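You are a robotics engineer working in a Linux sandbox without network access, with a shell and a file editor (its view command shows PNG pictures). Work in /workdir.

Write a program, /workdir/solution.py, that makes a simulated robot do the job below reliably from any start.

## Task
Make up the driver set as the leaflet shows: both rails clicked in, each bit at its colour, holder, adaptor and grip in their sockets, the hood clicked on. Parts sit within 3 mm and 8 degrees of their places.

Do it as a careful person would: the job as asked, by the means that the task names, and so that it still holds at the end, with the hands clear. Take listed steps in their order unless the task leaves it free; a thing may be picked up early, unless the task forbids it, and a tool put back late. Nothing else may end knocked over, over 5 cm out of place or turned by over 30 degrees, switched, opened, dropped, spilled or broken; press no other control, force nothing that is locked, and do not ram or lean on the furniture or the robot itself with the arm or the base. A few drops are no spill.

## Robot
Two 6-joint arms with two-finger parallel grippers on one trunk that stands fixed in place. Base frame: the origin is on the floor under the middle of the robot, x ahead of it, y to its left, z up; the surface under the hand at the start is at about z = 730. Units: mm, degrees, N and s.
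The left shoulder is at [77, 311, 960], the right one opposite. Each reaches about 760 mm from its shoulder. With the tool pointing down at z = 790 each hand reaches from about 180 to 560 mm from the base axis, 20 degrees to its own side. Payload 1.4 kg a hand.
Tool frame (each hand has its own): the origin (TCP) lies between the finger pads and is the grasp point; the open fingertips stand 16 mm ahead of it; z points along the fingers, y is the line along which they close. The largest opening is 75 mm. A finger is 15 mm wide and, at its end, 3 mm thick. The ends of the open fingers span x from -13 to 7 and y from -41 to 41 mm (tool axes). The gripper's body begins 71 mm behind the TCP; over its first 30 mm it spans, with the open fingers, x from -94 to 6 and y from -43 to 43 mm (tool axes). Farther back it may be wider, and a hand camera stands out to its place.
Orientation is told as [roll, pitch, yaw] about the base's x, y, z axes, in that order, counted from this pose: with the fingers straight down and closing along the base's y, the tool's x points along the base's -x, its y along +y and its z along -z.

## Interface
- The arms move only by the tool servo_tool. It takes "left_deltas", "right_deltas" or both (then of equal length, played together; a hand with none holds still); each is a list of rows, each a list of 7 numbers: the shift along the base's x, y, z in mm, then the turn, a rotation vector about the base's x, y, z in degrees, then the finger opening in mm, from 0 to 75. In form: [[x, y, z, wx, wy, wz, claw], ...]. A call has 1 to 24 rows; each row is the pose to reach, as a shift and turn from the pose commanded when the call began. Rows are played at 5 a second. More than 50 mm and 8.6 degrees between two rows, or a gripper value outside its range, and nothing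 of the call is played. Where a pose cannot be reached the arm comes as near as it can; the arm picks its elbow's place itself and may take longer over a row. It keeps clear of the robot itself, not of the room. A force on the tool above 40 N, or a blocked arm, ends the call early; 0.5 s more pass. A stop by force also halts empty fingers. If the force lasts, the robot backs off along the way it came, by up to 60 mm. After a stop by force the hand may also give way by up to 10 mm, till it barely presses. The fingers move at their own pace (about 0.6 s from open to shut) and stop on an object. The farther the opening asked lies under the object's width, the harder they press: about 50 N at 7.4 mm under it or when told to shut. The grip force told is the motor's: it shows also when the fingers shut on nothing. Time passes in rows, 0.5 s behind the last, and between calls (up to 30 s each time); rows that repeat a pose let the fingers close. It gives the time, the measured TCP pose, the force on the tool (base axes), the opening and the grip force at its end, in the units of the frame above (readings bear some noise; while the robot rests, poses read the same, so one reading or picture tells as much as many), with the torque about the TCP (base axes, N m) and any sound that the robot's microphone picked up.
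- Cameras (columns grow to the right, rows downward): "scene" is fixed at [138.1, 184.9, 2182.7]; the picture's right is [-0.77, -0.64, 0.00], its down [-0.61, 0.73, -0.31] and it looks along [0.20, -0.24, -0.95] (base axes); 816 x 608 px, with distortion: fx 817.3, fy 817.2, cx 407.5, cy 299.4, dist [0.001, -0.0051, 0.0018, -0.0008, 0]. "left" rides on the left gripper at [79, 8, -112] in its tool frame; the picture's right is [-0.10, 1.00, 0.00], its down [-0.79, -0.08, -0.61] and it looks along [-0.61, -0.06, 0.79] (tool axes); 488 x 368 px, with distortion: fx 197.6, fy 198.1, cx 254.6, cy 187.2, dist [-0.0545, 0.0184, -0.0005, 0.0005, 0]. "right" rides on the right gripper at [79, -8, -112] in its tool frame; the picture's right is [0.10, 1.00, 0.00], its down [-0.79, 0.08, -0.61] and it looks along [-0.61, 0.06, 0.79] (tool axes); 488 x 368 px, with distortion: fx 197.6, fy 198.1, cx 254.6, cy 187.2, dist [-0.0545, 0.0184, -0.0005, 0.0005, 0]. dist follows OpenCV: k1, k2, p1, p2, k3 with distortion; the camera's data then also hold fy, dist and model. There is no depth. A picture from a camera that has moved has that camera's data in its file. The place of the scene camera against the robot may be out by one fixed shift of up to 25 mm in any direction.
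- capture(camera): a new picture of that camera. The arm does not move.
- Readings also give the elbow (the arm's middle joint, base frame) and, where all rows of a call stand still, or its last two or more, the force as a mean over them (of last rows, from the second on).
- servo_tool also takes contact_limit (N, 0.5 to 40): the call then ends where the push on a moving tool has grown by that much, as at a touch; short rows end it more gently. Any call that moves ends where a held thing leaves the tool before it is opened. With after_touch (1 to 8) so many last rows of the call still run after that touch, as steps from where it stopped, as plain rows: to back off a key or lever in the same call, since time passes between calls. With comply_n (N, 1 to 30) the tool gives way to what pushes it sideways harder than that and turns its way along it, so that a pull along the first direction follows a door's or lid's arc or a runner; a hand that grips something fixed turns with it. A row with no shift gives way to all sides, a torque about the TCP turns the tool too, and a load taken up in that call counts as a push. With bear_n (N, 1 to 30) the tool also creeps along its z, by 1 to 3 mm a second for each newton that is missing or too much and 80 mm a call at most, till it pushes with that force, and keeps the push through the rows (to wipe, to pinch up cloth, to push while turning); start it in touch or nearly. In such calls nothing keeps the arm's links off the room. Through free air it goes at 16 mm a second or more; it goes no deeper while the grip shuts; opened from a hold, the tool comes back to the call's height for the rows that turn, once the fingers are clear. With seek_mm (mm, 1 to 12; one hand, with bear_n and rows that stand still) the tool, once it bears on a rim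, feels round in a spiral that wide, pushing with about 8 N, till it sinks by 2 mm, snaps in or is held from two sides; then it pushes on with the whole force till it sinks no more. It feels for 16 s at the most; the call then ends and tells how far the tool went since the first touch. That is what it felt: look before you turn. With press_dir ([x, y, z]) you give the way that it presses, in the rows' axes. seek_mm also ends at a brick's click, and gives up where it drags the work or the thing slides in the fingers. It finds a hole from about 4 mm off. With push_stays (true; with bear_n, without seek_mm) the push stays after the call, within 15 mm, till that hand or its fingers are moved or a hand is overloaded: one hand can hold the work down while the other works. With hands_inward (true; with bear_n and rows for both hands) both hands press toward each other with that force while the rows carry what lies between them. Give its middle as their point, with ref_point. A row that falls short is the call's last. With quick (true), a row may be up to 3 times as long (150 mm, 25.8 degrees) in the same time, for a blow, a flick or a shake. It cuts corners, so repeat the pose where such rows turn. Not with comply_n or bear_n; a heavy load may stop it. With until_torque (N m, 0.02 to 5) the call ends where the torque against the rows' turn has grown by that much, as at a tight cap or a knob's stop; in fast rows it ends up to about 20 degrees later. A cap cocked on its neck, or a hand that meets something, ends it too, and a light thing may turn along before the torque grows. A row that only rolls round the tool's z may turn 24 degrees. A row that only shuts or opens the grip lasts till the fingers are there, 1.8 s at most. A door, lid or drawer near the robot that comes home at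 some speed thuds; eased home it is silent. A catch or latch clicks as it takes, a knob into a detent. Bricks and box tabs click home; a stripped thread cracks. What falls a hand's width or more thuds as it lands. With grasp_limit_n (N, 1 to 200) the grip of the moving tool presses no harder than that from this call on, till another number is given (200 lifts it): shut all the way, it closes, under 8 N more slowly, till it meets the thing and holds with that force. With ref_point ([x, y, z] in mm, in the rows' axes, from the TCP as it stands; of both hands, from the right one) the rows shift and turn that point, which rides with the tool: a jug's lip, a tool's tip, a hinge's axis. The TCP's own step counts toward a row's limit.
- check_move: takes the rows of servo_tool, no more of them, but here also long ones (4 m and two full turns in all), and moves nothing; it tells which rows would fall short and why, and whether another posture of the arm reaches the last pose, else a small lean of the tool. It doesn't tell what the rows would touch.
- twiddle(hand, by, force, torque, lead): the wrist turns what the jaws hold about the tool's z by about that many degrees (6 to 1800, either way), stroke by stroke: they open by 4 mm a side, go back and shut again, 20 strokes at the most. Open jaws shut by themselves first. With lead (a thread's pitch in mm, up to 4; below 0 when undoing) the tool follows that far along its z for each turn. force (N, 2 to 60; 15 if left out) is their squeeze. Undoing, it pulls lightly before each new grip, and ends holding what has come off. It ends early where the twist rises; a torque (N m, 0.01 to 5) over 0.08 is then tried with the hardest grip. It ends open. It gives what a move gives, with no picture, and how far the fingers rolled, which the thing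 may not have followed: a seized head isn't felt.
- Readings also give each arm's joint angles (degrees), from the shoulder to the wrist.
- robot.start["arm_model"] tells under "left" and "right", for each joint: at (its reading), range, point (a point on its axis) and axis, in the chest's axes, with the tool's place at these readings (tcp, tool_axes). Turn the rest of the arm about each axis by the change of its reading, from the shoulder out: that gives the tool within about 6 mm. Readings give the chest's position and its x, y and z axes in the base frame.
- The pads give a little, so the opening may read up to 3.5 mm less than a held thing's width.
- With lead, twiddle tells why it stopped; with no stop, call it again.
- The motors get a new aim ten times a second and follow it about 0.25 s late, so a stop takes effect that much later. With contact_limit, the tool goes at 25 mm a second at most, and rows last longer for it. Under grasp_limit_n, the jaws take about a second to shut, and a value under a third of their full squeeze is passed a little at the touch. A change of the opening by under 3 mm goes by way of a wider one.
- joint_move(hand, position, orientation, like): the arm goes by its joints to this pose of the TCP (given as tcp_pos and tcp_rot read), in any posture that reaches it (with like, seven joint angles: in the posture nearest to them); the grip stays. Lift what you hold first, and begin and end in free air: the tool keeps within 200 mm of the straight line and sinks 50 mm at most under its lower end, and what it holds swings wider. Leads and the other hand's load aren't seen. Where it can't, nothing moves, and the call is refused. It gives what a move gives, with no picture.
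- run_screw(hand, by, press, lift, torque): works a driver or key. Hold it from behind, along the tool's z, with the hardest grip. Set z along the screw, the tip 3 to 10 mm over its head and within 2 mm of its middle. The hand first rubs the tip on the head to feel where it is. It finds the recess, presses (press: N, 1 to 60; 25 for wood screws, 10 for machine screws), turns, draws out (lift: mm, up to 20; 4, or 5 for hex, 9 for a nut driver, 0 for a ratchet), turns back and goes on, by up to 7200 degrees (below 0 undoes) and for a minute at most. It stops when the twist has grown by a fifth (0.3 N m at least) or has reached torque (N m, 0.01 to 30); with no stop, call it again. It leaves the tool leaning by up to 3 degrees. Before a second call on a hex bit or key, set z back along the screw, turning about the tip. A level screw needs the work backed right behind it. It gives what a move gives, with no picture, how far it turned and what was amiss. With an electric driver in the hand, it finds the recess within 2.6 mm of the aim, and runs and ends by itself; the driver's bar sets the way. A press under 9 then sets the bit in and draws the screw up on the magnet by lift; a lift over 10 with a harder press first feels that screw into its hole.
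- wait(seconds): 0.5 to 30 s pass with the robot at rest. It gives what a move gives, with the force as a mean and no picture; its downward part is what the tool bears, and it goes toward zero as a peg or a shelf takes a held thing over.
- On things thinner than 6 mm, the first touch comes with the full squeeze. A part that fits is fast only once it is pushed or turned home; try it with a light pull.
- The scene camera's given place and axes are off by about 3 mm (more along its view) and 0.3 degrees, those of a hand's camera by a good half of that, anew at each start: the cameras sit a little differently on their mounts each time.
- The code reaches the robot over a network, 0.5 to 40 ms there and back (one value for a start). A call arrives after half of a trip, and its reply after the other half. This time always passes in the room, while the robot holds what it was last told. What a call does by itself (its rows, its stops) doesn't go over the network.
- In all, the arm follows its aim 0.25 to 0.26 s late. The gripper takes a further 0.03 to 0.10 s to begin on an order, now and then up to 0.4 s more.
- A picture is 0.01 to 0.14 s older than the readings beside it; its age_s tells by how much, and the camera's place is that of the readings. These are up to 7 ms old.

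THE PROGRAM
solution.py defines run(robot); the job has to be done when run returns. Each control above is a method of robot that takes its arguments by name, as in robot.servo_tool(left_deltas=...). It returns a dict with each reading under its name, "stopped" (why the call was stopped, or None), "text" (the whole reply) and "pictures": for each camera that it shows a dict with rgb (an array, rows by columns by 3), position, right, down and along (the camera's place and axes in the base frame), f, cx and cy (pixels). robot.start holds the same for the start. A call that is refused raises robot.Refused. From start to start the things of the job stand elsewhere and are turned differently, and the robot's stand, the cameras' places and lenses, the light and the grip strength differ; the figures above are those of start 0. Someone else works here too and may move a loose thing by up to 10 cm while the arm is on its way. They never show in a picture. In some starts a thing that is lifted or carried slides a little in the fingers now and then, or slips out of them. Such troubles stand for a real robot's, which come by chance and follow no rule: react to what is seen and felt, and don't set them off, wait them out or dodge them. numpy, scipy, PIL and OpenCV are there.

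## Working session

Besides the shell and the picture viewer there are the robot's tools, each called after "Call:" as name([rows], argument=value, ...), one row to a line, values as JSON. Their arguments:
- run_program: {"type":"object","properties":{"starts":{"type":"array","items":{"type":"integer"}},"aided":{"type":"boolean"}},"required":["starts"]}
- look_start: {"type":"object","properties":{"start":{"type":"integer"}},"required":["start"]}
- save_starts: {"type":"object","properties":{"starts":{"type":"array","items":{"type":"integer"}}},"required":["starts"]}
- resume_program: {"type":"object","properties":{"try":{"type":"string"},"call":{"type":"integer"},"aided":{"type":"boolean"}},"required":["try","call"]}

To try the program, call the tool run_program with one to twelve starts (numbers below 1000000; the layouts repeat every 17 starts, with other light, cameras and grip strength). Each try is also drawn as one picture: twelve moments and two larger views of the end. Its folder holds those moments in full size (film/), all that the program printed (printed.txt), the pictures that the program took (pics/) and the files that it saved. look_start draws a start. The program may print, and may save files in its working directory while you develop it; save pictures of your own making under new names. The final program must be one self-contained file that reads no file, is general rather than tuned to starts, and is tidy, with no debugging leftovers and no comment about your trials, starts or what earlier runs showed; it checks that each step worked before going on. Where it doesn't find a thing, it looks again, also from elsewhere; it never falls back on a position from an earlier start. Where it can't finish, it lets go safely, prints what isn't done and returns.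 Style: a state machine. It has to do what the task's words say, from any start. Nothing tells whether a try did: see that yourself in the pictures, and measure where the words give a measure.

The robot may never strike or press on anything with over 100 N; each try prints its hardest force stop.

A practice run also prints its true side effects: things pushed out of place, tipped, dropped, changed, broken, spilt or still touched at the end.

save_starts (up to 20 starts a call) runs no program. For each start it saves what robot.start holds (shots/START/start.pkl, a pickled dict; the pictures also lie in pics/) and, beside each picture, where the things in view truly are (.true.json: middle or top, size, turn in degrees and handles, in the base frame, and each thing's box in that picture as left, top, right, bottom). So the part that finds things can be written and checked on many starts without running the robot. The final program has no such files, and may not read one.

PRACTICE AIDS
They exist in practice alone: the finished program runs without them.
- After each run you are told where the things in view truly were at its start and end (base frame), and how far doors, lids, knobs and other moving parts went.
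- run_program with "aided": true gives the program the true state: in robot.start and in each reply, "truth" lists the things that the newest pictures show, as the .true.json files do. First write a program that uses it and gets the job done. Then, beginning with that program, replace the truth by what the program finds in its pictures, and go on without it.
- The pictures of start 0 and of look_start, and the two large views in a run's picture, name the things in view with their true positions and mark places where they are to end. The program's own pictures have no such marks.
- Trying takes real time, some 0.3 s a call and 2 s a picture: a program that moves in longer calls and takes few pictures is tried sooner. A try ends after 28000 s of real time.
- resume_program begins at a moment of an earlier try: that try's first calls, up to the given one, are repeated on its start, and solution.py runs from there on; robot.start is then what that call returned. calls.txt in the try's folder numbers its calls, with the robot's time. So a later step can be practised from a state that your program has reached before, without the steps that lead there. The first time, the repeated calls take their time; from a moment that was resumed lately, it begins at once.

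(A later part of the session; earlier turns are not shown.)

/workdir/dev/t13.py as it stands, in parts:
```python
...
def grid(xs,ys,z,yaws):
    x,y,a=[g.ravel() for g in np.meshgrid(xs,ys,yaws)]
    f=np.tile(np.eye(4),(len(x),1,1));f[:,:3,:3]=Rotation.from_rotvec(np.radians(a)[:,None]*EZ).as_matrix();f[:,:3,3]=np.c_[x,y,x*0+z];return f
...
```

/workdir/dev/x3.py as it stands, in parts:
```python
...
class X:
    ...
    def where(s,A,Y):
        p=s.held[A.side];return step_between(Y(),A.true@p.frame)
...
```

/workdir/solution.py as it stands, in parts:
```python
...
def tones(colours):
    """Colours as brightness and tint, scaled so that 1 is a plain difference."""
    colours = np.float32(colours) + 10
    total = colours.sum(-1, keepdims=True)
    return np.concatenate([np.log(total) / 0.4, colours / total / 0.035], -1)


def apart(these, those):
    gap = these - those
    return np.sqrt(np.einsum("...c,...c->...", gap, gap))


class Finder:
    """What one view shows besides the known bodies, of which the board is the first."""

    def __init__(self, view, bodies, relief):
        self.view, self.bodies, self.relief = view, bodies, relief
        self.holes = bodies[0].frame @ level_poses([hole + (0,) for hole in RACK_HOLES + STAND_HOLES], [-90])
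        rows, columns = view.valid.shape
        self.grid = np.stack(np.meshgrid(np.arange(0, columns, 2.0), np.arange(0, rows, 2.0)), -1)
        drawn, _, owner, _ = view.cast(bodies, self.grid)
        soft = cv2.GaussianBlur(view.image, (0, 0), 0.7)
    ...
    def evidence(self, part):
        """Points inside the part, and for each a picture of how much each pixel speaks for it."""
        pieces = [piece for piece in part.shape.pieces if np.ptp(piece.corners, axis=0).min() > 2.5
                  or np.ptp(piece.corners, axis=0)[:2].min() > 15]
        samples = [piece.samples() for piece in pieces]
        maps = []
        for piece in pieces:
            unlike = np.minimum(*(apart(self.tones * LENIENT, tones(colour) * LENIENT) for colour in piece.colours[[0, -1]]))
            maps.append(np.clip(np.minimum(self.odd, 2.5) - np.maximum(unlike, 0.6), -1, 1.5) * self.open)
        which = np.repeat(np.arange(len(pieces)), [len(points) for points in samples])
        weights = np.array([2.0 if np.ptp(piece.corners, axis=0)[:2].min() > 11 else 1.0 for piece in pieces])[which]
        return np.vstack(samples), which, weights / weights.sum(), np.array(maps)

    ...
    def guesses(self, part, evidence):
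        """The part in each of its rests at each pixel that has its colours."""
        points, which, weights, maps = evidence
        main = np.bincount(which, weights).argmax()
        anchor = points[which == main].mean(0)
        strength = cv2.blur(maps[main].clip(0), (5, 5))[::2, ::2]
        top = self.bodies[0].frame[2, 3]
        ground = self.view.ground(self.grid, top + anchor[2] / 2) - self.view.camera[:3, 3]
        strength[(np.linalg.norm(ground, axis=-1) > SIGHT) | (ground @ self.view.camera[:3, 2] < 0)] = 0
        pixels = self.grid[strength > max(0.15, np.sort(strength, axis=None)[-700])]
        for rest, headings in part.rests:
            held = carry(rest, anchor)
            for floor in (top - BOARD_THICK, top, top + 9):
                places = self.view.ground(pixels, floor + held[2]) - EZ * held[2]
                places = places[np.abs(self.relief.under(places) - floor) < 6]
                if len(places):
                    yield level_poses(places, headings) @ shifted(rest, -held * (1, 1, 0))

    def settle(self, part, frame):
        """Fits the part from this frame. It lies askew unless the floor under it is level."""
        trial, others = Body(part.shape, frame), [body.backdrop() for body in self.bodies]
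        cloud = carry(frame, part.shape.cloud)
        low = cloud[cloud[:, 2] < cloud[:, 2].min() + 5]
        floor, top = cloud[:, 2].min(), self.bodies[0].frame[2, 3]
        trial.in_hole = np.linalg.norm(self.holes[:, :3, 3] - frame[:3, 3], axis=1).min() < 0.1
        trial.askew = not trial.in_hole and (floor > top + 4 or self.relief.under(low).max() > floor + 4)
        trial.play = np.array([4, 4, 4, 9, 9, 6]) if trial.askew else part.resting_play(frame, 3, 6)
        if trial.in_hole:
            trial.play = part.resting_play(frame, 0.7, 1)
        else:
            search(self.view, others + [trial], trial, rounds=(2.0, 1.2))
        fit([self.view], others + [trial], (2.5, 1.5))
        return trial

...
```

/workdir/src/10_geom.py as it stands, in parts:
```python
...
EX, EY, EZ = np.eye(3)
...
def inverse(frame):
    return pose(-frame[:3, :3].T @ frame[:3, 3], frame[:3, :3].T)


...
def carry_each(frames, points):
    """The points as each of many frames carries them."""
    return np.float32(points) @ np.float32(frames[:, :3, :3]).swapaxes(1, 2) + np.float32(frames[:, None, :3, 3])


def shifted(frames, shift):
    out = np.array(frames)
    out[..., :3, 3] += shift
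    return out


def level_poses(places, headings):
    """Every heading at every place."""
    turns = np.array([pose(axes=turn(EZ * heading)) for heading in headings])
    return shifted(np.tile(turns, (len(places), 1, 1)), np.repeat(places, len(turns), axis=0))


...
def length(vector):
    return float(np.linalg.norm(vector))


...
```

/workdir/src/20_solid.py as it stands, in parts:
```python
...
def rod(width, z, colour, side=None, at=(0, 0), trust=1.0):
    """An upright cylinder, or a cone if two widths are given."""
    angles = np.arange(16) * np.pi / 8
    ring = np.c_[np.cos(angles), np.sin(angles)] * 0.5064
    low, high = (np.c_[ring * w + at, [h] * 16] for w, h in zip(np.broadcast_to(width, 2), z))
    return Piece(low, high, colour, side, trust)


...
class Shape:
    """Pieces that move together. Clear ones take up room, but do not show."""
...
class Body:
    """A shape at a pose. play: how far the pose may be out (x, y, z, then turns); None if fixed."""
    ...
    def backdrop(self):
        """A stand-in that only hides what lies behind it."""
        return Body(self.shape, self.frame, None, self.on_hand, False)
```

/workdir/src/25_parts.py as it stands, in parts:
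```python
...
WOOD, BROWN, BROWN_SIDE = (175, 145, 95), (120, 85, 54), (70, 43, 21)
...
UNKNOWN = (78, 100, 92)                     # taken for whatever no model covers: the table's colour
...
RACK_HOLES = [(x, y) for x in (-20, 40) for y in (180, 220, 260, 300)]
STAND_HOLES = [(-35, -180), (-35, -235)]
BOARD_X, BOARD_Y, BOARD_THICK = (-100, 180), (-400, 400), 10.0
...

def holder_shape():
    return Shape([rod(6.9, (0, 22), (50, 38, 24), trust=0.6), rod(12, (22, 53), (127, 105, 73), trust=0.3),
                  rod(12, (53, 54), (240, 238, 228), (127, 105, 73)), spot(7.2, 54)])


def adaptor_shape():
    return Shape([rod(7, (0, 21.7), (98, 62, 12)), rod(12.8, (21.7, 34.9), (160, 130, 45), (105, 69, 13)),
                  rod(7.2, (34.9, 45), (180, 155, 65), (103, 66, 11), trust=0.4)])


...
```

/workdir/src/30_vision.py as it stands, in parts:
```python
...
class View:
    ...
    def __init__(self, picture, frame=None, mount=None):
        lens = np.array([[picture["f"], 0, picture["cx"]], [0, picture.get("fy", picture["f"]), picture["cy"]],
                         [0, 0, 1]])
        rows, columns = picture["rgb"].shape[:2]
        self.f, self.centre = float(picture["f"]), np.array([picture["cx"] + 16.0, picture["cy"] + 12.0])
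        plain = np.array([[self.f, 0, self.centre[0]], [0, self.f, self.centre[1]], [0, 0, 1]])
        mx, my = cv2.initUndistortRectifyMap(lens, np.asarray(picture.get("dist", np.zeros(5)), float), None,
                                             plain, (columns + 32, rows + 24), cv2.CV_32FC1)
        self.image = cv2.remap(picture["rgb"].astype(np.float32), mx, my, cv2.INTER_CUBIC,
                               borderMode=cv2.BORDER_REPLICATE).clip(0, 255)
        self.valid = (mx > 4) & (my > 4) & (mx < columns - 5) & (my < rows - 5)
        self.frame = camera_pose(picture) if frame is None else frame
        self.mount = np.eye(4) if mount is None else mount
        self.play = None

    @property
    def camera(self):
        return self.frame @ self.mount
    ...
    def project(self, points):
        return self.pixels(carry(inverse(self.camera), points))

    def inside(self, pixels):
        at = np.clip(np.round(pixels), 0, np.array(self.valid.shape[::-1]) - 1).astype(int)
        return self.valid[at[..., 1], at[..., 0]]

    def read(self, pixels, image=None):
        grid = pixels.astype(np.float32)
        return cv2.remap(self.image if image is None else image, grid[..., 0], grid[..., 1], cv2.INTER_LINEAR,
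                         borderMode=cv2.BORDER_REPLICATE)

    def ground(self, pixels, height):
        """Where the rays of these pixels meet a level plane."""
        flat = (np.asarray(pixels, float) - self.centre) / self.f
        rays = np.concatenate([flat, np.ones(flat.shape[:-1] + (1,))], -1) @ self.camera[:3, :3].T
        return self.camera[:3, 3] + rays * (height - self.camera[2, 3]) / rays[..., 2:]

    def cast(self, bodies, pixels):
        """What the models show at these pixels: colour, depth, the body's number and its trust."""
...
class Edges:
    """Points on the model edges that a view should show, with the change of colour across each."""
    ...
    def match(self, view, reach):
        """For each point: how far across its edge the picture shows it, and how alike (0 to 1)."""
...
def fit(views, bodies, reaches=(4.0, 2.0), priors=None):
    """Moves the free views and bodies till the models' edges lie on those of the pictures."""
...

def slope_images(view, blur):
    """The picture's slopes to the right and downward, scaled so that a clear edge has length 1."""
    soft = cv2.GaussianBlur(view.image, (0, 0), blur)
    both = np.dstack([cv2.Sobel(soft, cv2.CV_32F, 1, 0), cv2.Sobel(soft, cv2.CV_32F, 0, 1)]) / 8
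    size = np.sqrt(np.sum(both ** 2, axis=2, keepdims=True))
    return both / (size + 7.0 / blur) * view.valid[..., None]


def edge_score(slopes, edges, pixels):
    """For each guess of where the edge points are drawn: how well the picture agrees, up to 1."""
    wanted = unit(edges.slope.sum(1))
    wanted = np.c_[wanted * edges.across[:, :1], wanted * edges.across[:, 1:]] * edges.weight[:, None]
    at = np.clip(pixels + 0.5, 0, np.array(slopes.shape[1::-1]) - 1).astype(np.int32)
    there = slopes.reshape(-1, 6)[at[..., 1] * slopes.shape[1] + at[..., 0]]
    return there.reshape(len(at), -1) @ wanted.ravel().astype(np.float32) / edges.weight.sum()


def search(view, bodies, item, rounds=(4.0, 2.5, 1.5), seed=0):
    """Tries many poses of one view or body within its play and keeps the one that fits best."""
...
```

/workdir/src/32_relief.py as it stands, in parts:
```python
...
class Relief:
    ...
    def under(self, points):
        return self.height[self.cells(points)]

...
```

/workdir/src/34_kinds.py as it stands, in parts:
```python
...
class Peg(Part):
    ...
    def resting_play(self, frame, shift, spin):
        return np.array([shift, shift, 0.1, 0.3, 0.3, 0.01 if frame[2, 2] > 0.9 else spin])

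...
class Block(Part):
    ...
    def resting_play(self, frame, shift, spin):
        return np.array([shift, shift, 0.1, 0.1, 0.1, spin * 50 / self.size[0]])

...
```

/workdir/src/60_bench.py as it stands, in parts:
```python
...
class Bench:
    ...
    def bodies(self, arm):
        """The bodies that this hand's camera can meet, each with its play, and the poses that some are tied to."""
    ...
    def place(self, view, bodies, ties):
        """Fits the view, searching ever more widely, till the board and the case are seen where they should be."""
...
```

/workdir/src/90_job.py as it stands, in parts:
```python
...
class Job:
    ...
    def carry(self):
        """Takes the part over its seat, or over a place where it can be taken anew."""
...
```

```bash
cd /workdir; cat src/90_job.py; cat dev/hooks.py dev/rig.py dev/ds.py dev/t19.py dev/t16.py
```

```text
# ---------------------------------------------------------------------------------------------
# The job, as a state machine: each state is a method that returns the next state.
# ---------------------------------------------------------------------------------------------

State = enum.Enum("State", "SURVEY CHOOSE FIND APPROACH GRASP CARRY LINE_UP SLIP_IN CLICK_IN SET_DOWN LET_GO "
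                           "RECOVER INSPECT FINISH DONE")

SURVEY = [(10, 220), (130, 70), (0, -100), (120, -240), (-60, -330)]       # points to look at, on the board
TOUR = [(x, y) for x in (-140, 10, 160) for y in range(-420, 421, 140)]
GRASP_WEIGHTS = np.array([0.7, 0.7, 0.7, 0.25, 0.25, 0.15])                 # how much each kind of error matters
MOST_TRIES, MOST_STATES = 14, 700


class Job:
    def __init__(self, robot):
        self.robot, self.bench = robot, Bench()
        self.hands = Hands(robot, self.bench)
        self.parts, self.hood = self.bench.parts, self.bench.parts[-1]
        self.part = self.arm = self.grasp_row = self.way = None
        self.final = self.inspected = self.in_seat = False

    def run(self):
        state = State.SURVEY
        for count in itertools.count():
            if count == MOST_STATES:
                state = State.FINISH
            if state is State.DONE or count > MOST_STATES + 5:
                break
            log(state.name, self.part and self.part.name, self.arm and self.arm.side)  #D
            try:
                state = getattr(self, state.name.lower())()
            except (Setback, self.robot.Refused) as trouble:
                log("SETBACK", trouble)  #D
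                state = State.RECOVER
        undone = [part.name for part in self.parts if not part.seated]
        print("Not in place: " + ", ".join(undone) if undone else "The set is made up.")

    def planner(self):
        return Planner(self.bench, self.hands.arms, self.part)

    def survey(self):
        """Finds the board from afar, then the parts from near by."""
        picture = self.robot.start["pictures"]["scene"]
        for _ in range(3):
            if self.bench.locate(View(picture)):
                break
            self.robot.wait(seconds=1)
            picture = self.robot.capture(camera="scene")["pictures"]["scene"]
        else:
            return State.DONE
        for x, y in SURVEY:
            self.hands.look_at(self.bench.on_board(x, y))
        return State.CHOOSE

    def choose(self):
        """Takes up the next part in the leaflet's order. The hood goes on only over a whole set."""
        waiting = [part for part in self.parts if not part.seated]
        possible = [part for part in waiting if part.tries < MOST_TRIES and (part.rail is None or part.rail.seated)
                    and (part is not self.hood or len(waiting) == 1)]
        if not possible:
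            return State.FINISH
        self.part = possible[0]
        if self.part is self.hood and not self.inspected:
            return State.INSPECT
        return State.APPROACH if self.part.found else State.FIND

    def find(self):
        """Looks for the part where it was last, around there, and then all over the table."""
        part, bench = self.part, self.bench
        part.tries += 1
        last = part.lost_at if part.frame is None else part.centre
        points = [bench.on_board(x, y) for x, y in TOUR]
        if last is not None:
            last = np.r_[last[:2], bench.top]
            points.sort(key=lambda point: length(point - last))
            points = [last] + [last + turn(EZ * angle) @ (75, 0, 0) for angle in (45, 135, 225, 315)] + points
        for point in points:
            self.hands.look_at(point, 105 + 25 * (part.tries % 2), (0, 30, -30)[part.searches % 3])
            if part.found:
                return State.CHOOSE
        part.tries, part.searches = part.tries + 3, part.searches + 1
        return State.CHOOSE

    def approach(self):
        """Brings a hand over the part and makes sure that it is still there and can be taken as planned."""
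        part = self.part
        part.tries += 1
        choice = self.planner().pick()
        if choice is None:
            part.found = False
            return State.CHOOSE
        self.arm, self.grasp_row = choice
        tool, width, _, self.final, _ = self.grasp_row
        planned = part.frame
        log("  pick", self.arm.side, describe(part.frame @ tool), self.final, self.arm.solve(part.frame @ tool)[1])  #D
        self.hands.travel(self.arm, opened(planned @ tool, PICK_GAP), width + 2 * PICK_GAP)
        self.hands.look(self.arm)
        if not part.found or length(step_between(planned, part.frame)) > 14:
            return State.CHOOSE
        lifted = shifted(part.frame, EZ)[None]
        free = np.isfinite(self.planner().costs(self.arm, lifted, Grasps([self.grasp_row]), PICK_GAP)).all()
        return State.GRASP if free else State.CHOOSE

    def grasp(self):
        """Shuts the jaws on the part and lifts it. A finger that has to reach the floor feels for it."""
        arm, part, (tool, width, *_) = self.arm, self.part, self.grasp_row
        part.misses.append((arm.side, tool))

        def goal():
            return opened(part.frame @ tool, PICK_GAP)

        self.hands.descend(arm, goal())
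        if self.hands.align(arm, goal, np.zeros(3), GRASP_WEIGHTS, 1.0, 3) > 4:
            raise Setback("the hand did not get to the part")
        points = hand_at(goal()[None], [arm.claw])[0]
        push = 1.5 * ((points[:, 2] - self.bench.ground.under(points)).min() < 1.5)
        closing = step_between(goal(), part.frame @ tool)
        if push:
            arm.press(arm.true[:3, 3], np.r_[-0.25 * closing[:2], -1.5, 0, 0, 0], push)
        if length(closing) > 2:
            arm.press(arm.true[:3, 3], closing, push, width)
        arm.set_claw(0)
        part.frame = part.anchor = part.squared(inverse(arm.true) @ part.frame)
        part.on_hand, part.askew, arm.load = True, False, part
        log("  shut", arm.opening, part.frame[:3, 3])  #D
        self.check_load()
        self.hands.rise(arm)
        self.check_load()
        self.hands.look(arm)
        part.misses.pop()
        return State.CARRY

    def check_load(self):
        arm, part = self.arm, self.arm.load
        if arm.opening < part.breadth(part.frame) - 6:
            part.lost_at, part.frame, arm.load = arm.true[:3, 3], None, None
            part.on_hand = part.found = part.keyed = False
            raise Setback("the jaws are empty")

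    def carry(self):
        """Takes the part over its seat, or over a place where it can be taken anew."""
        arm, part = self.arm, self.part
        self.way = self.planner().delivery(arm, self.final and part.tries < MOST_TRIES)
        planned = part.frame
        log("  way", self.way.cost, "seat" if self.way.rest is None else carry(inverse(self.bench.board.frame), self.way.rest[:3, 3]), describe(self.way.release @ inverse(planned)), arm.solve(self.way.release @ inverse(planned))[1])  #D
        self.hands.travel(arm, self.way.release @ inverse(planned))
        self.check_load()
        self.hands.look(arm)
        if length(step_between(planned, part.frame)) > 3.5:
            return State.CARRY
        return State.LINE_UP if self.way.rest is None else State.SET_DOWN

    def seat(self):
        return self.bench.nearest_seat(self.part, self.way.release)

    def to_go(self):
        """The step from where the held part is to its seat."""
        return step_between(self.arm.true @ self.part.frame, self.seat())

    def line_up(self):
        """Brings the part's foot just over the rim of its place."""
        arm, part = self.arm, self.part

        def goal(over=1.5):
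            return shifted(self.seat(), EZ * (part.entry + over)) @ inverse(part.frame)

        self.hands.descend(arm, goal(3.5))
        if self.hands.align(arm, goal, part.frame[:3, 3], part.weights, 0.5, 4) > 2.5:
            raise Setback("the part did not get over its place")
        return State.SLIP_IN if isinstance(part, Peg) else State.CLICK_IN

    def push(self, down, force, twist=0.0):
        """Pushes the held part down its seat's axis and tells how high over the seat it is then."""
        arm, part, step = self.arm, self.part, self.to_go()
        step[2], step[5] = -down, step[5] if isinstance(part, Block) else twist
        arm.press((arm.true @ part.frame)[:3, 3], step, force)
        self.check_load()
        if force < 12:
            self.bench.look(arm, survey=False)
        log("  push", down, force, twist, "->", -self.to_go(), arm.force, arm.heard)  #D
        return -self.to_go()[2]

    def slip_in(self):
        """Lets a round part into its hole; a six-sided foot that sticks is twisted till it drops."""
        part = self.part
        height = self.push(6, 1)
        if height > part.entry - 0.7:
            height = self.push(2, 2)
            if height > part.entry - 0.7:
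                raise Setback("the part stands on the rim")
        twists = self.planner().twists(self.arm)
        for _ in range(len(twists) + 3):
            before, height = height, self.push(min(height + 1, 14), 3)
            while height > max(before - 1.5, 2.2) and twists:
                height = self.push(2, 3, twists.pop(0))
            if height < 2.2:
                self.in_seat = True
                return State.LET_GO
        raise Setback("the part does not go down")

    def click_in(self):
        """Presses a rail or the hood ever harder till it clicks, rocking it if it doesn't."""
        arm, part = self.arm, self.part
        arm.heard = ""
        height = self.push(-self.to_go()[2] + 0.5, 2)
        if height > 3.5 and "snap" not in arm.heard:
            height = self.push(height, 3)
        for force, along in ((6, 0), (10, 0), (15, 0), (21, 0), (27, 0), (20, 0.15), (20, -0.15), (30, 0)):
            if "snap" in arm.heard or height > 3.5:
                break
            arm.press(carry(arm.true @ part.frame, (along * part.size[0], 0, 0)), np.zeros(6), force)
            log("  press", force, along, arm.force, arm.heard)  #D
        if "snap" not in arm.heard:
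            raise Setback("the part did not click")
        self.in_seat = True
        return State.LET_GO

    def set_down(self):
        """Stands the part on open ground, from where it is taken anew."""
        arm, part = self.arm, self.part

        def goal():
            return shifted(self.way.release, 1.5 * EZ) @ inverse(part.frame)

        self.hands.descend(arm, goal())
        self.hands.align(arm, goal, part.frame[:3, 3], np.array([0.2, 0.2, 0.3, 0.6, 0.6, 0.1]), 0.8, 2)
        low = carry(arm.true @ part.frame, part.shape.cloud)[:, 2].min() - self.bench.ground.under(self.way.rest[:3, 3])
        arm.press(arm.true[:3, 3], (0, 0, -low - 0.5, 0, 0, 0), 1)
        return State.LET_GO

    def let_go(self):
        """Opens the jaws, draws the hand back and looks whether the part has stayed."""
        arm, part = self.arm, self.part
        arm.relax()
        frame, claw = arm.true @ part.frame, part.breadth(part.frame) + 2 * LEAVE_GAP
        part.seated = part.found = self.in_seat
        part.frame = frame if part.seated else pose(np.r_[frame[:2, 3], self.way.rest[2, 3]], self.way.rest[:3, :3])
        part.on_hand, part.misses, arm.load, self.in_seat = False, [], None, False
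        arm.set_claw(claw)
        self.hands.rise(arm)
        if self.bench.look(arm) and part.seated and self.bench.check_seat(arm, part) is False and isinstance(part, Peg):
            part.seated = part.found = False
        return State.CHOOSE

    def recover(self):
        """Gets the hands back into free air after a setback, and finds out whether the part is still held."""
        if self.part is not None:
            self.part.tries += 1
        for arm in self.hands.arms:
            if arm.adrift:
                arm.reset_aim(shifted(arm.true, 3 * EZ))
            if arm.load is not None:
                arm.set_claw(0)
                self.check_load()
            elif not arm.parked and self.part is not None:
                arm.set_claw(max(arm.claw, self.part.width + 2 * LEAVE_GAP))
            self.hands.rise(arm)
        if self.arm is None or self.arm.load is None:
            return State.CHOOSE
        self.final = self.final and self.part.tries % 4 != 0
        self.bench.look(self.arm)
        return State.CARRY

    def inspect(self):
        """Looks the set over from both ends before the hood goes on."""
        pegs = [part for part in self.parts if isinstance(part, Peg)]
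        verdicts = {part: [] for part in pegs}
        for y in (50, -50):
            arm = self.hands.look_at(self.bench.on_board(0, y), 95)
            for part in pegs if arm else []:
                verdicts[part].append(self.bench.check_seat(arm, part))
        for part in pegs:
            if False in verdicts[part] and True not in verdicts[part]:
                part.seated = part.found = False
        self.inspected = all(part.seated for part in pegs)
        return State.CHOOSE

    def finish(self):
        """Leaves both hands empty and clear of the bench."""
        for arm in self.hands.arms:
            self.hands.park(arm)
        return State.DONE


def run(robot):
    robot = wrap(robot)  #D
    Job(robot).run()
    finish()  #D
def describe(T): return "l%d t%d" % (np.degrees(np.arctan2(-T[2, 0], -T[2, 2])), np.degrees(np.arcsin(T[2, 1])))  #D
import pickle,os,time,numpy as np
from rig import Rig,Replay
S=dict(out=None,rig=None,shots=None,t0=time.time(),quiet=False)
def fmt(a):
    if isinstance(a,np.ndarray): return '['+' '.join('%.1f'%x if abs(x)>=1.5 else '%.2f'%x for x in a.ravel())+']'
    if isinstance(a,(float,np.floating)): return '%.2f'%a
    return str(a)
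def log(*a):
    if S['quiet']: return
    r=S['rig'];line=('%d '%r.n if r else '')+' '.join(fmt(x) for x in a)
    if S['out']: print(line,file=S['out'],flush=True)
    else: print(line)
def wrap(robot):
    if isinstance(robot,Replay): S['rig']=robot;return robot
    S['rig']=Rig(robot);S['out']=open('out.txt','w');S['shots']=open('shots.pkl','wb');return S['rig']
def shot(arm,view,bodies,placed):
    if S['out'] or S.get('verbose'): log('  look',arm.side[0],'LOST' if not placed else '','m',view.match,'n',int(view.seen),'a',view.attempt,('held %.2f'%arm.load.match) if arm.load is not None else '')
    if S['shots']:
        pickle.dump(dict(n=S['rig'].n,side=arm.side,frame=view.frame,mount=view.mount,opening=arm.opening,placed=placed,prior=arm.true,fixed=[b.frame for b in bodies[:3]],parts=[(b.name,b.frame,b.on_hand,b.used,b.seen,b.match) for b in bodies[4:]]),S['shots']);S['shots'].flush()
def finish(): log('END cpu %.0f real %.0f'%(time.process_time(),time.time()-S['t0']))
# development only: a robot wrapper that logs all calls, and one that plays them back
import pickle,os
class Rig:
    def __init__(s,robot):
        s.robot=robot;s.start=robot.start;s.Refused=robot.Refused;s.f=open('calls.pkl','wb');s.n=0
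        pickle.dump(('start',{},dict(robot.start)),s.f)
    def __getattr__(s,name):
        if name.startswith('__') or name=='replay': raise AttributeError(name)
        def call(**kw):
            s.n+=1
            try: o=getattr(s.robot,name)(**kw)
            except s.Refused as e:
                pickle.dump((name,kw,{'refused':str(e)}),s.f);s.f.flush();raise
            pickle.dump((name,kw,dict(o)),s.f);s.f.flush();return o
        return call
def load(p):
    out=[]
    with open(p,'rb') as f:
        while True:
            try: out.append(pickle.load(f))
            except (EOFError,pickle.UnpicklingError): return out
class Halt(BaseException): pass
class Replay:
    replay=True
    class Refused(Exception): pass
    def __init__(s,run,stop=10**9): s.C=load(f'/workdir/runs/{run}/calls.pkl');s.start=s.C[0][2];s.n=0;s.stop=stop
    def __getattr__(s,name):
        if name.startswith('__'): raise AttributeError(name)
        def call(**kw):
            if s.n>=s.stop or s.n+1>=len(s.C): raise Halt('end at %d'%s.n)
            if s.C[s.n+1][0]!=name: raise Halt('diverged at %d: %s, was %s'%(s.n+1,name,s.C[s.n+1][0]))
            s.n+=1;o=s.C[s.n][2]
            if 'refused' in o: raise s.Refused(o['refused'])
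            return o
        return call
from lib import *
from rig import load
import hooks;hooks.S['quiet']=True
TN={'rail':'bit rail','holder':'silver bit holder','adaptor':'gold socket adaptor','grip':'stubby grip','hood':'clear hood'}
def tname(n): return TN.get(n,n.replace(' bit',' collar bit'))
PARTS={p.name:p for p in set_of_parts()};BOARD,CASES,LEAF=board_shape(),case_shape(),leaflet_shape()
def tframe(p,t,flip=1):
    tilt=t.get('tilt',0);ax=turn(EZ*t['yaw'])@(turn(EX*tilt*flip) if isinstance(p,Block) else turn(EY*tilt*flip))
    return pose(np.array(t['centre'])-ax@p.middle,ax)
def looks(run,only=None):
    C=load(f'/workdir/runs/{run}/calls.pkl');s0=int(run.split('start')[1])%17;known={}
    for c in C:
        for t in c[2].get('truth',[]) or []:
            if 'centre' in t: known[(t['name'],*np.round(t['centre']))]=t
    for s in load(f'/workdir/runs/{run}/shots.pkl'):
        if only and s['n'] not in only: continue
        v=View(C[s['n']][2]['pictures'][s['side']],s['frame'],s['mount']);M=s['fixed'][0]@pose(-np.array(CASE[s0]+(740,)))
        B=[Body(BOARD,s['fixed'][0]),Body(CASES,s['fixed'][1]),Body(LEAF,s['fixed'][2],used=False),Body(finger_shape(s['opening']),np.eye(4),on_hand=True,used=False)]
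        K=[Body(PARTS[n].shape,f,None,h,u) for n,f,h,u,_,_ in s['parts']]
        T=[(n,M@tframe(p,t),t) for n,p in PARTS.items() for t in known.values() if t['name']==tname(n)]
        yield s,v,B,K,T
RUNS14=[f'014_start{k}' for k in(4,8,15,0,12,7,14,16)]
if __name__=='__main__':
    run,ks,sc=sys.argv[1],eval(sys.argv[2]),float(sys.argv[3]);crop=eval(sys.argv[5]) if len(sys.argv)>5 else None;raw=len(sys.argv)>6
    ims=[];L=[]
    for s,v,B,K,T in looks(run,ks):
        if raw: B=[Body(BOARD,pose((0,0,-1e4)))];K=[]
        ims.append(overlay(v,B+K,sc,crop));L.append(s['n'])
    mont(ims,int(sys.argv[4]),1,'/workdir/v/a.png',L)
from ds import *
rows=[];t0=time.time();N=0
for run in eval(sys.argv[1]):
    for s,v,B,K,T in looks(run):
        F=Finder(v,B,Relief(B[0],B[:3]));op=F.open.copy();P=set_of_parts();got=[];N+=1
        for p,t in F.assign(P):
            c=carry(t.frame,p.middle);E=[(length(c-carry(f,p.middle)),k) for k,(n,f,_) in enumerate(T) if n==p.name];e,k=min(E)
            up=T[k][2].get('tilt',0);ang=angle_between(t.frame[:3,2],EZ)
            if e<8: got.append(k)
            rows.append(dict(run=run,n=s['n'],name=p.name,e=e,ang=abs(ang-up),colour=t.colour,match=t.match,seen=t.seen,sight=t.sight,d=length(c-v.camera[:3,3]),askew=t.askew,hole=t.in_hole,px=v.project(c),up=t.frame[2,2]))
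        for k,(n,f,_) in enumerate(T):
            c=carry(f,PARTS[n].middle);px=v.project(carry(f,PARTS[n].shape.cloud))
            if k not in got and v.inside(px).all() and op[tuple(px.T[::-1].astype(int))].mean()>.85 and length(c-v.camera[:3,3])<330: rows.append(dict(run=run,n=s['n'],name=n,e=None,d=length(c-v.camera[:3,3])))
pickle.dump(rows,open(f'/workdir/v/det{sys.argv[2]}.pkl','wb'));print((time.time()-t0)/N)
from lib import *
rows=sum([pickle.load(open(f'/workdir/v/det{k}.pkl','rb')) for k in(0,1)],[])
f=lambda r:'%d/%d/n%d/d%d%s%s%s'%(100*r['colour'],100*r['match'],r['seen'],r['d'],'A'*int(r['askew']),'H'*int(r['hole']),'L'*int(r['up']<.7))
m=lambda r:r['match']+.5*min(r['colour'],1)
for n in dict.fromkeys(sorted(r['name'] for r in rows)):
    R=[r for r in rows if r['name']==n];g=[r for r in R if r['e'] is not None and r['e']<8 and r['ang']<30];b=[r for r in R if r['e'] is not None and not(r['e']<8 and r['ang']<30)]
    print(n,'hit',len(g),'e%.1f/%.1f'%(np.median([r['e'] for r in g]),max(r['e'] for r in g)) if g else '','missed',[r['run'][9:]+':%d'%r['n'] for r in R if r['e'] is None][:8],'worst',*[f(r) for r in sorted(g,key=m)[:4]],'\n     FALSE',len(b),*[f(r)+'(%s:%d e%d)'%(r['run'][9:],r['n'],r['e']) for r in sorted(b,key=m)[::-1][:4]])
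```

```bash
cd /workdir; cat dev/lib.py; cat > src/36_finder.py <<'EOF'


# ---------------------------------------------------------------------------------------------
# Finding parts: first by colours that nothing known explains, then by their edges.
# ---------------------------------------------------------------------------------------------

SIGHT, CLOSE_SIGHT = 340.0, 250.0           # how far off a part is made out on open ground, and among other things
LENIENT = np.float32([0.7, 0.55, 0.55, 0.55])       # a part's colours are less sure than the background's


def tones(colours):
    """Colours as brightness and tint, scaled so that 1 is a plain difference."""
    colours = np.float32(colours) + 10
    total = colours.sum(-1, keepdims=True)
    return np.concatenate([np.log(total) / 0.4, colours / total / 0.035], -1)


def apart(these, those):
    gap = these - those
    return np.sqrt(np.einsum("...c,...c->...", gap, gap))


class Finder:
    """What one view shows besides the known bodies, of which the board is the first."""

    def __init__(self, view, bodies, ground):
        self.view, self.bodies, self.ground, self.top = view, list(bodies), ground, bodies[0].frame[2, 3]
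        self.holes = bodies[0].frame @ level_poses([hole + (0,) for hole in RACK_HOLES + STAND_HOLES], [-90])
        rows, columns = view.valid.shape
        self.grid = np.stack(np.meshgrid(np.arange(0, columns, 2.0), np.arange(0, rows, 2.0)), -1)
        drawn, _, owner, _ = view.cast(bodies, self.grid)
        soft = cv2.GaussianBlur(view.image, (0, 0), 0.7)
        coarse, valid = soft[::2, ::2], view.valid[::2, ::2]
        wood = valid & (drawn == WOOD).all(-1)
        gain = np.median(coarse[wood], axis=0) / WOOD if wood.sum() > 300 else np.ones(3)
        table = valid & (owner < 0) & (apart(tones(coarse / gain), tones(UNKNOWN)) < 2)
        if table.sum() > 300:
            drawn[owner < 0] = np.median(coarse[table], axis=0) / gain
        self.tones, self.unlikes = tones(soft / gain), {}
        self.odd = apart(self.tones, tones(cv2.medianBlur(np.uint8(soft), 61) / gain))
        expected = tones(np.pad(drawn.repeat(2, 0).repeat(2, 1), ((2, 2), (2, 2), (0, 0)), "edge"))
        for down, right in itertools.product((0, 2, 4), repeat=2):
            self.odd = np.minimum(self.odd, apart(self.tones, expected[down:down + rows, right:right + columns]))
        self.open = view.valid & ~self.widened(np.isin(owner, [k for k, body in enumerate(bodies) if body.on_hand]))
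        self.odd[self.widened(np.isin(owner, [k for k, body in enumerate(bodies)
                                              if isinstance(body, Part) and body.shape.bulk == body.shape.pieces]))] = 0
        self.known = Edges(view, bodies, 2.0)
        offset, alike = self.known.match(view, 2.0)
        self.confirmed = (alike > 0.6) & (np.abs(offset) < 1.2)

    def widened(self, mask):
        """A mask on the coarse grid, as one on the picture with a small rim."""
        rows, columns = self.view.valid.shape
        return cv2.dilate(np.uint8(mask), np.ones((3, 3))).repeat(2, 0).repeat(2, 1)[:rows, :columns] > 0

    def unlike(self, colour):
        if tuple(colour) not in self.unlikes:
            self.unlikes[tuple(colour)] = apart(self.tones * LENIENT, tones(colour) * LENIENT).clip(0.6)
        return self.unlikes[tuple(colour)]

    def evidence(self, part):
        """Points inside the part, and for each a picture of how much each pixel speaks for it."""
        sizes = {piece: np.ptp(piece.corners, axis=0) for piece in part.shape.pieces if piece.trust > 0.5}
        pieces = [piece for piece, size in sizes.items() if size.min() > 2.5 or size[:2].min() > 15]
        samples = [piece.samples() for piece in pieces]
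        maps = [np.minimum(self.odd, 2.5) - np.minimum(self.unlike(piece.colours[0]), self.unlike(piece.colours[-1]))
                for piece in pieces]
        which = np.repeat(np.arange(len(pieces)), [len(points) for points in samples])
        weights = np.array([2.0 if sizes[piece][:2].min() > 11 else 1.0 for piece in pieces])[which]
        return np.vstack(samples), which, weights / weights.sum(), np.clip(maps, -1, 1.5) * self.open

    def likeness(self, evidence, frames):
        """How well the colours fit the part at each frame."""
        points, which, weights, maps = evidence
        pixels = self.view.pixels(carry_each(inverse(self.view.camera) @ frames, points))
        at = np.clip(pixels + 0.5, 0, np.float32(self.open.shape[::-1]) - 1).astype(np.int32)
        return maps[which, at[..., 1], at[..., 0]] @ weights

    def guesses(self, part, evidence, floors):
        """The part in each of its rests at each pixel that has its colours."""
        points, which, weights, maps = evidence
        main = np.bincount(which, weights).argmax()
        anchor = points[which == main].mean(0)
        strength = cv2.blur(maps[main].clip(0), (5, 5))[::2, ::2]
        rays = self.view.ground(self.grid, self.top + anchor[2] / 2) - self.view.camera[:3, 3]
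        strength[(np.linalg.norm(rays, axis=-1) > SIGHT + 40) | (rays @ self.view.camera[:3, 2] < 0)] = 0
        pixels = self.grid[strength > max(0.15, np.sort(strength, axis=None)[-600])]
        for (rest, headings), (floor, within) in itertools.product(part.rests, floors):
            held = carry(rest, anchor)
            places = self.view.ground(pixels, self.top + floor + held[2]) - EZ * held[2]
            places = places[np.abs(self.ground.under(places) - self.top - floor) < within]
            for some in np.array_split(places, len(places) * len(headings) // 4000 + 1) if len(places) else []:
                yield level_poses(some, headings) @ shifted(rest, -held * (1, 1, 0))

    def settle(self, part, frame, evidence, in_hole=False):
        """Fits the part from this frame. It lies askew unless the floor under it is level."""
        trial, others = Body(part.shape, frame), [body.backdrop() for body in self.bodies]
        cloud = carry(frame, part.shape.cloud)
        floor = cloud[:, 2].min()
        highest = self.ground.under(cloud[cloud[:, 2] < floor + 5]).max()
        trial.in_hole, trial.askew = in_hole, not in_hole and (floor > self.top + 4 or highest > floor + 4)
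        trial.among = not in_hole and highest > self.top + 4
        if in_hole:
            trial.play = part.resting_play(frame, 0.7, 1)
        else:
            trial.play = np.array([4, 4, 4, 9, 9, 6]) if trial.askew else part.resting_play(frame, 3, 6)
            search(self.view, others + [trial], trial, rounds=(2.0, 1.2))
        fit([self.view], others + [trial], (2.5, 1.5))
        trial.colour = self.likeness(evidence, trial.frame[None])[0]
        trial.merit = trial.match + 0.5 * min(trial.colour, 1.0)
        return trial

    def credible(self, part, trial):
        """Whether the fit is good, near and in plain sight, and the edges that it would hide are hidden indeed."""
        cloud = carry(trial.frame, part.shape.cloud)
        pixels = np.clip(self.view.project(cloud) + 0.5, 0, np.array(self.open.shape[::-1]) - 1).astype(int)
        trial.sight = self.open[pixels[:, 1], pixels[:, 0]].mean()
        reach = length(cloud.mean(0) - self.view.camera[:3, 3])
        hidden = np.all([self.view.cast([trial], self.known.pixels + side * self.known.across)[2] == 0
                         for side in (-2, 2)], axis=0) if len(self.confirmed) else []
        trial.through = self.confirmed[hidden].sum() / (np.sum(hidden) + 5)
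        trial.reach = reach  #D
        if trial.among:
            return trial.sight > 0.8 and trial.through < 0.25 and reach < CLOSE_SIGHT and trial.seen > 20 and trial.merit > 0.6
        return trial.sight > 0.8 and trial.through < 0.35 and reach < SIGHT and trial.seen > 8 and trial.merit > 0.5

    def in_holes(self, part):
        """The best fit of a part in the holes of the racks."""
        if not part.lead_in:
            return None
        evidence, near = self.evidence(part), self.view.inside(self.view.project(self.holes[:, :3, 3]))
        scores = np.where(near, self.likeness(evidence, self.holes), -9)
        trials = [self.settle(part, self.holes[k], evidence, True) for k in np.argsort(-scores)[:3]
                  if scores[k] > max(scores.max() - 0.4, -1.1)]
        return max((trial for trial in trials if self.credible(part, trial)), key=lambda t: t.merit, default=None)

    def on_floors(self, part, anywhere=False):
        """The best fit of a part on the table or the board, or also on what stands there."""
        evidence, best = self.evidence(part), None
        batches = list(self.guesses(part, evidence, [(-BOARD_THICK, 2), (0, 4)] + [(9, 6)] * anywhere))
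        if not batches:
            return None
        frames, scores = np.concatenate(batches), np.concatenate([self.likeness(evidence, some) for some in batches])
        centres = carry_each(frames, [part.middle])[:, 0]
        for _ in range(6):
            k = scores.argmax()
            if scores[k] < (0.12 if best is None else 0.6 * best.colour):
                break
            trial = self.settle(part, frames[k], evidence)
            if (anywhere or not trial.among) and self.credible(part, trial) and (not best or trial.merit > best.merit):
                best = trial
            alike = np.abs(frames[:, 2, 2] - frames[k, 2, 2]) < 0.5
            scores[alike & (np.linalg.norm(centres - centres[k], axis=1) < 14)] = -1
        return best

    def assign(self, parts, sought=None):
        """The parts that this view shows, each with its fit. The surest has the first claim to a place."""
        parts = list(parts)
        for spot in (self.in_holes, lambda part: self.on_floors(part, part is sought)):
            fits = {part: spot(part) for part in parts}
            while any(fits.values()):
                part = max((part for part in fits if fits[part]), key=lambda part: fits[part].merit)
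                best = fits.pop(part)
                parts.remove(part)
                yield part, best
                covered = self.widened(self.view.cast([best], self.grid)[2] == 0)
                self.odd[covered] = 0
                self.bodies.append(best)
                self.holes = self.holes[np.linalg.norm(self.holes[:, :3, 3] - best.frame[:3, 3], axis=1) > 4]
                for other, trial in fits.items():
                    if trial and covered[self.widened(self.view.cast([trial], self.grid)[2] == 0)].any():
                        fits[other] = spot(other)
EOF
python3 - <<'EOF'
import re
p='/workdir/src/30_vision.py';s=open(p).read()
s=s.replace('''        self.play = None

    @property
    def camera''','''        self.play, self.blurred = None, {}

    @property
    def camera''')
old=s[s.index('def slope_images'):s.index('def edge_score')]
s=s.replace(old,'')
s=s.replace('''    def ground(self, pixels, height):''','''    def slopes(self, blur):
        """The picture's slopes to the right and downward, scaled so that a clear edge has length 1."""
        if blur not in self.blurred:
            soft = cv2.GaussianBlur(self.image, (0, 0), blur)
            both = np.dstack([cv2.Sobel(soft, cv2.CV_32F, 1, 0), cv2.Sobel(soft, cv2.CV_32F, 0, 1)]) / 8
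            size = np.sqrt(np.sum(both ** 2, axis=2, keepdims=True))
            self.blurred[blur] = both / (size + 7.0 / blur) * self.valid[..., None]
        return self.blurred[blur]

    def ground(self, pixels, height):''')
s=s.replace('slope_images(view, blur)','view.slopes(blur)')
open(p,'w').write(s)
p='/workdir/src/25_parts.py';s=open(p).read()
old=s[s.index('def holder_shape'):s.index('def adaptor_shape')]
s=s.replace(old,'''def holder_shape():
    """Its body mirrors what is around it; the shank and the hole in its top show best."""
    return Shape([rod(6.9, (0, 22), (50, 38, 24)), rod(12, (22, 53), (127, 105, 73), trust=0.15),
                  rod(12, (53, 54), (225, 220, 205), (127, 105, 73), trust=0.4), spot(7.2, 54, trust=1.5)])


''')
open(p,'w').write(s)
EOF
cd dev; sed -i "s/askew=t.askew,/askew=t.askew,through=t.through,/" t19.py; sed -i "s/'%d\/%d\/n%d\/d%d%s%s%s'%(100\*r\['colour'\],100\*r\['match'\],/'%d\/%d\/t%d\/n%d\/d%d%s%s%s'%(100*r['colour'],100*r['match'],100*r['through'],/" t16.py
export OMP_NUM_THREADS=1 OPENBLAS_NUM_THREADS=1; (python3 t19.py 'RUNS14[:4]' 0 & python3 t19.py 'RUNS14[4:]' 1; wait); python3 t16.py
```

```text
import glob,pickle,json,sys,time,os
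for _f in sorted(glob.glob('/workdir/src/*.py')): exec(compile(open(_f).read(),_f,'exec'))
from mont import mont
np.set_printoptions(precision=2,suppress=True,linewidth=180)
CASE={0:(520,-130),1:(470,-80),2:(520,-30),3:(470,-130),4:(470,-80),5:(520,-80),6:(470,-130),7:(470,20),8:(470,-80),9:(470,-30),10:(470,-30),11:(470,20),12:(520,20),13:(470,-80),14:(520,-130),15:(470,-130),16:(470,20)}
def tcp(o,side): return pose(o[side+'_tcp_pos'],Rotation.from_euler('xyz',o[side+'_tcp_rot'],degrees=True).as_matrix()@TOOL_DOWN)
def overlay(view,bodies,scale=3,crop=None,rot=True,gamma=0.8):
    im=(255*(view.image/255)**gamma).astype(np.uint8)[:,:,::-1]
    im=cv2.resize(im,None,fx=scale,fy=scale,interpolation=cv2.INTER_CUBIC)
    e=Edges(view,bodies)
    if len(e.local):
        off,al=e.match(view,2.)
        for p,o,a in zip(e.pixels,off,al):
            c=(0,255,0) if a>.55 and abs(o)<.5 else (0,255,255) if a>.55 and abs(o)<1 else (0,0,255)
            cv2.circle(im,tuple(np.round(((p+.5)*scale-.5)*4).astype(int)),4,c,-1,cv2.LINE_AA,2)
    if crop is not None:
        x0,y0,x1,y1=[max(0,int(v*scale)) for v in crop];im=im[y0:y1,x0:x1]
    return np.ascontiguousarray(im[::-1,::-1] if rot else im)
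2.322333653767904
2.349942445755005
adaptor hit 22 e0.8/2.3 missed [] worst 146/39/t0/n36/d192 126/49/t23/n37/d191 144/49/t7/n41/d191 149/55/t15/n34/d260 
     FALSE 1 90/61/t26/n13/d287L(0:28 e305)
blue bit hit 8 e0.3/0.4 missed ['4:28', '15:6', '15:28', '0:13', '0:28', '12:28', '7:28', '14:28'] worst 72/79/t33/n22/d213H 75/95/t31/n26/d212H 79/95/t26/n20/d214H 97/90/t31/n22/d219H 
     FALSE 0
green bit hit 4 e0.6/0.7 missed ['8:6', '8:30', '15:6', '15:28', '0:6', '12:6', '12:28', '7:6'] worst 91/48/t30/n27/d188H 91/62/t28/n24/d174H 87/68/t31/n24/d177H 96/84/t31/n26/d184H 
     FALSE 0
grip hit 13 e0.6/2.3 missed ['0:15'] worst 49/61/t0/n89/d245L 59/61/t0/n59/d295L 66/63/t0/n67/d259L 44/79/t0/n103/d195 
     FALSE 0
holder hit 2 e0.2/0.3 missed ['4:15', '4:19', '8:15', '8:19', '15:15', '15:19', '0:15', '0:19'] worst -48/94/t34/n27/d232H 46/99/t5/n51/d185H 
     FALSE 37 116/69/t0/n18/d288L(14:6 e560) 147/67/t0/n19/d325L(8:15 e257) 111/65/t0/n17/d305L(12:6 e571) 93/62/t0/n18/d313L(14:28 e387)
hood hit 3 e1.1/1.5 missed ['15:17', '0:17', '12:15', '7:17', '16:17'] worst 67/85/t0/n169/d214 116/77/t0/n277/d178 125/98/t0/n238/d268 
     FALSE 2 68/29/t0/n245/d270(12:17 e152) 70/20/t0/n263/d317(14:28 e323)
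orange bit hit 12 e0.5/1.0 missed ['4:28', '0:28', '14:6', '14:28'] worst 82/71/t20/n24/d198H 79/82/t26/n21/d200H 76/86/t4/n31/d185H 77/85/t33/n21/d205H 
     FALSE 2 78/15/t0/n16/d318L(16:21 e542) 75/13/t0/n39/d251(0:15 e493)
pink bit hit 15 e0.4/0.6 missed ['14:6'] worst 109/76/t30/n24/d192H 101/86/t9/n27/d184H 94/90/t20/n25/d191H 101/90/t5/n27/d189H 
     FALSE 0
purple bit hit 6 e0.4/0.6 missed ['4:28', '8:6', '8:30', '15:28', '0:6', '0:28', '12:6', '12:28'] worst 96/80/t34/n24/d290H 99/82/t28/n26/d285H 92/91/t29/n17/d243H 94/97/t23/n20/d234H 
     FALSE 0
rail hit 21 e0.3/2.3 missed ['8:8', '15:13', '12:17', '14:13'] worst 61/84/t20/n123/d283 109/67/t0/n97/d269A 99/77/t0/n94/d255 83/86/t0/n162/d224 
     FALSE 12 83/66/t0/n115/d308(0:25 e22) 132/51/t0/n87/d336(16:8 e21) 64/53/t0/n205/d193(14:13 e21) 96/36/t0/n34/d332L(7:25 e19)
red bit hit 3 e0.4/0.5 missed ['4:6', '4:28', '8:30', '15:6', '15:28', '0:6', '0:13', '0:28'] worst 80/53/t33/n25/d319H 77/72/t33/n21/d207H 78/81/t20/n20/d319H 
     FALSE 0
white bit hit 3 e0.3/0.5 missed ['4:6', '4:28', '8:6', '8:30', '0:6', '0:28', '12:6', '12:28'] worst 91/97/t33/n23/d232H 92/99/t10/n26/d220H 101/99/t33/n18/d210H 
     FALSE 15 109/62/t0/n23/d304L(12:17 e413) 119/57/t28/n11/d282L(7:6 e34) 103/52/t0/n25/d266L(4:17 e471) 110/50/t0/n20/d287L(15:25 e275)
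yellow bit hit 0  missed ['4:6', '4:28', '8:6', '8:30', '15:6', '15:13', '15:28', '0:6'] worst 
     FALSE 1 93/47/t11/n15/d291L(14:6 e43)
```

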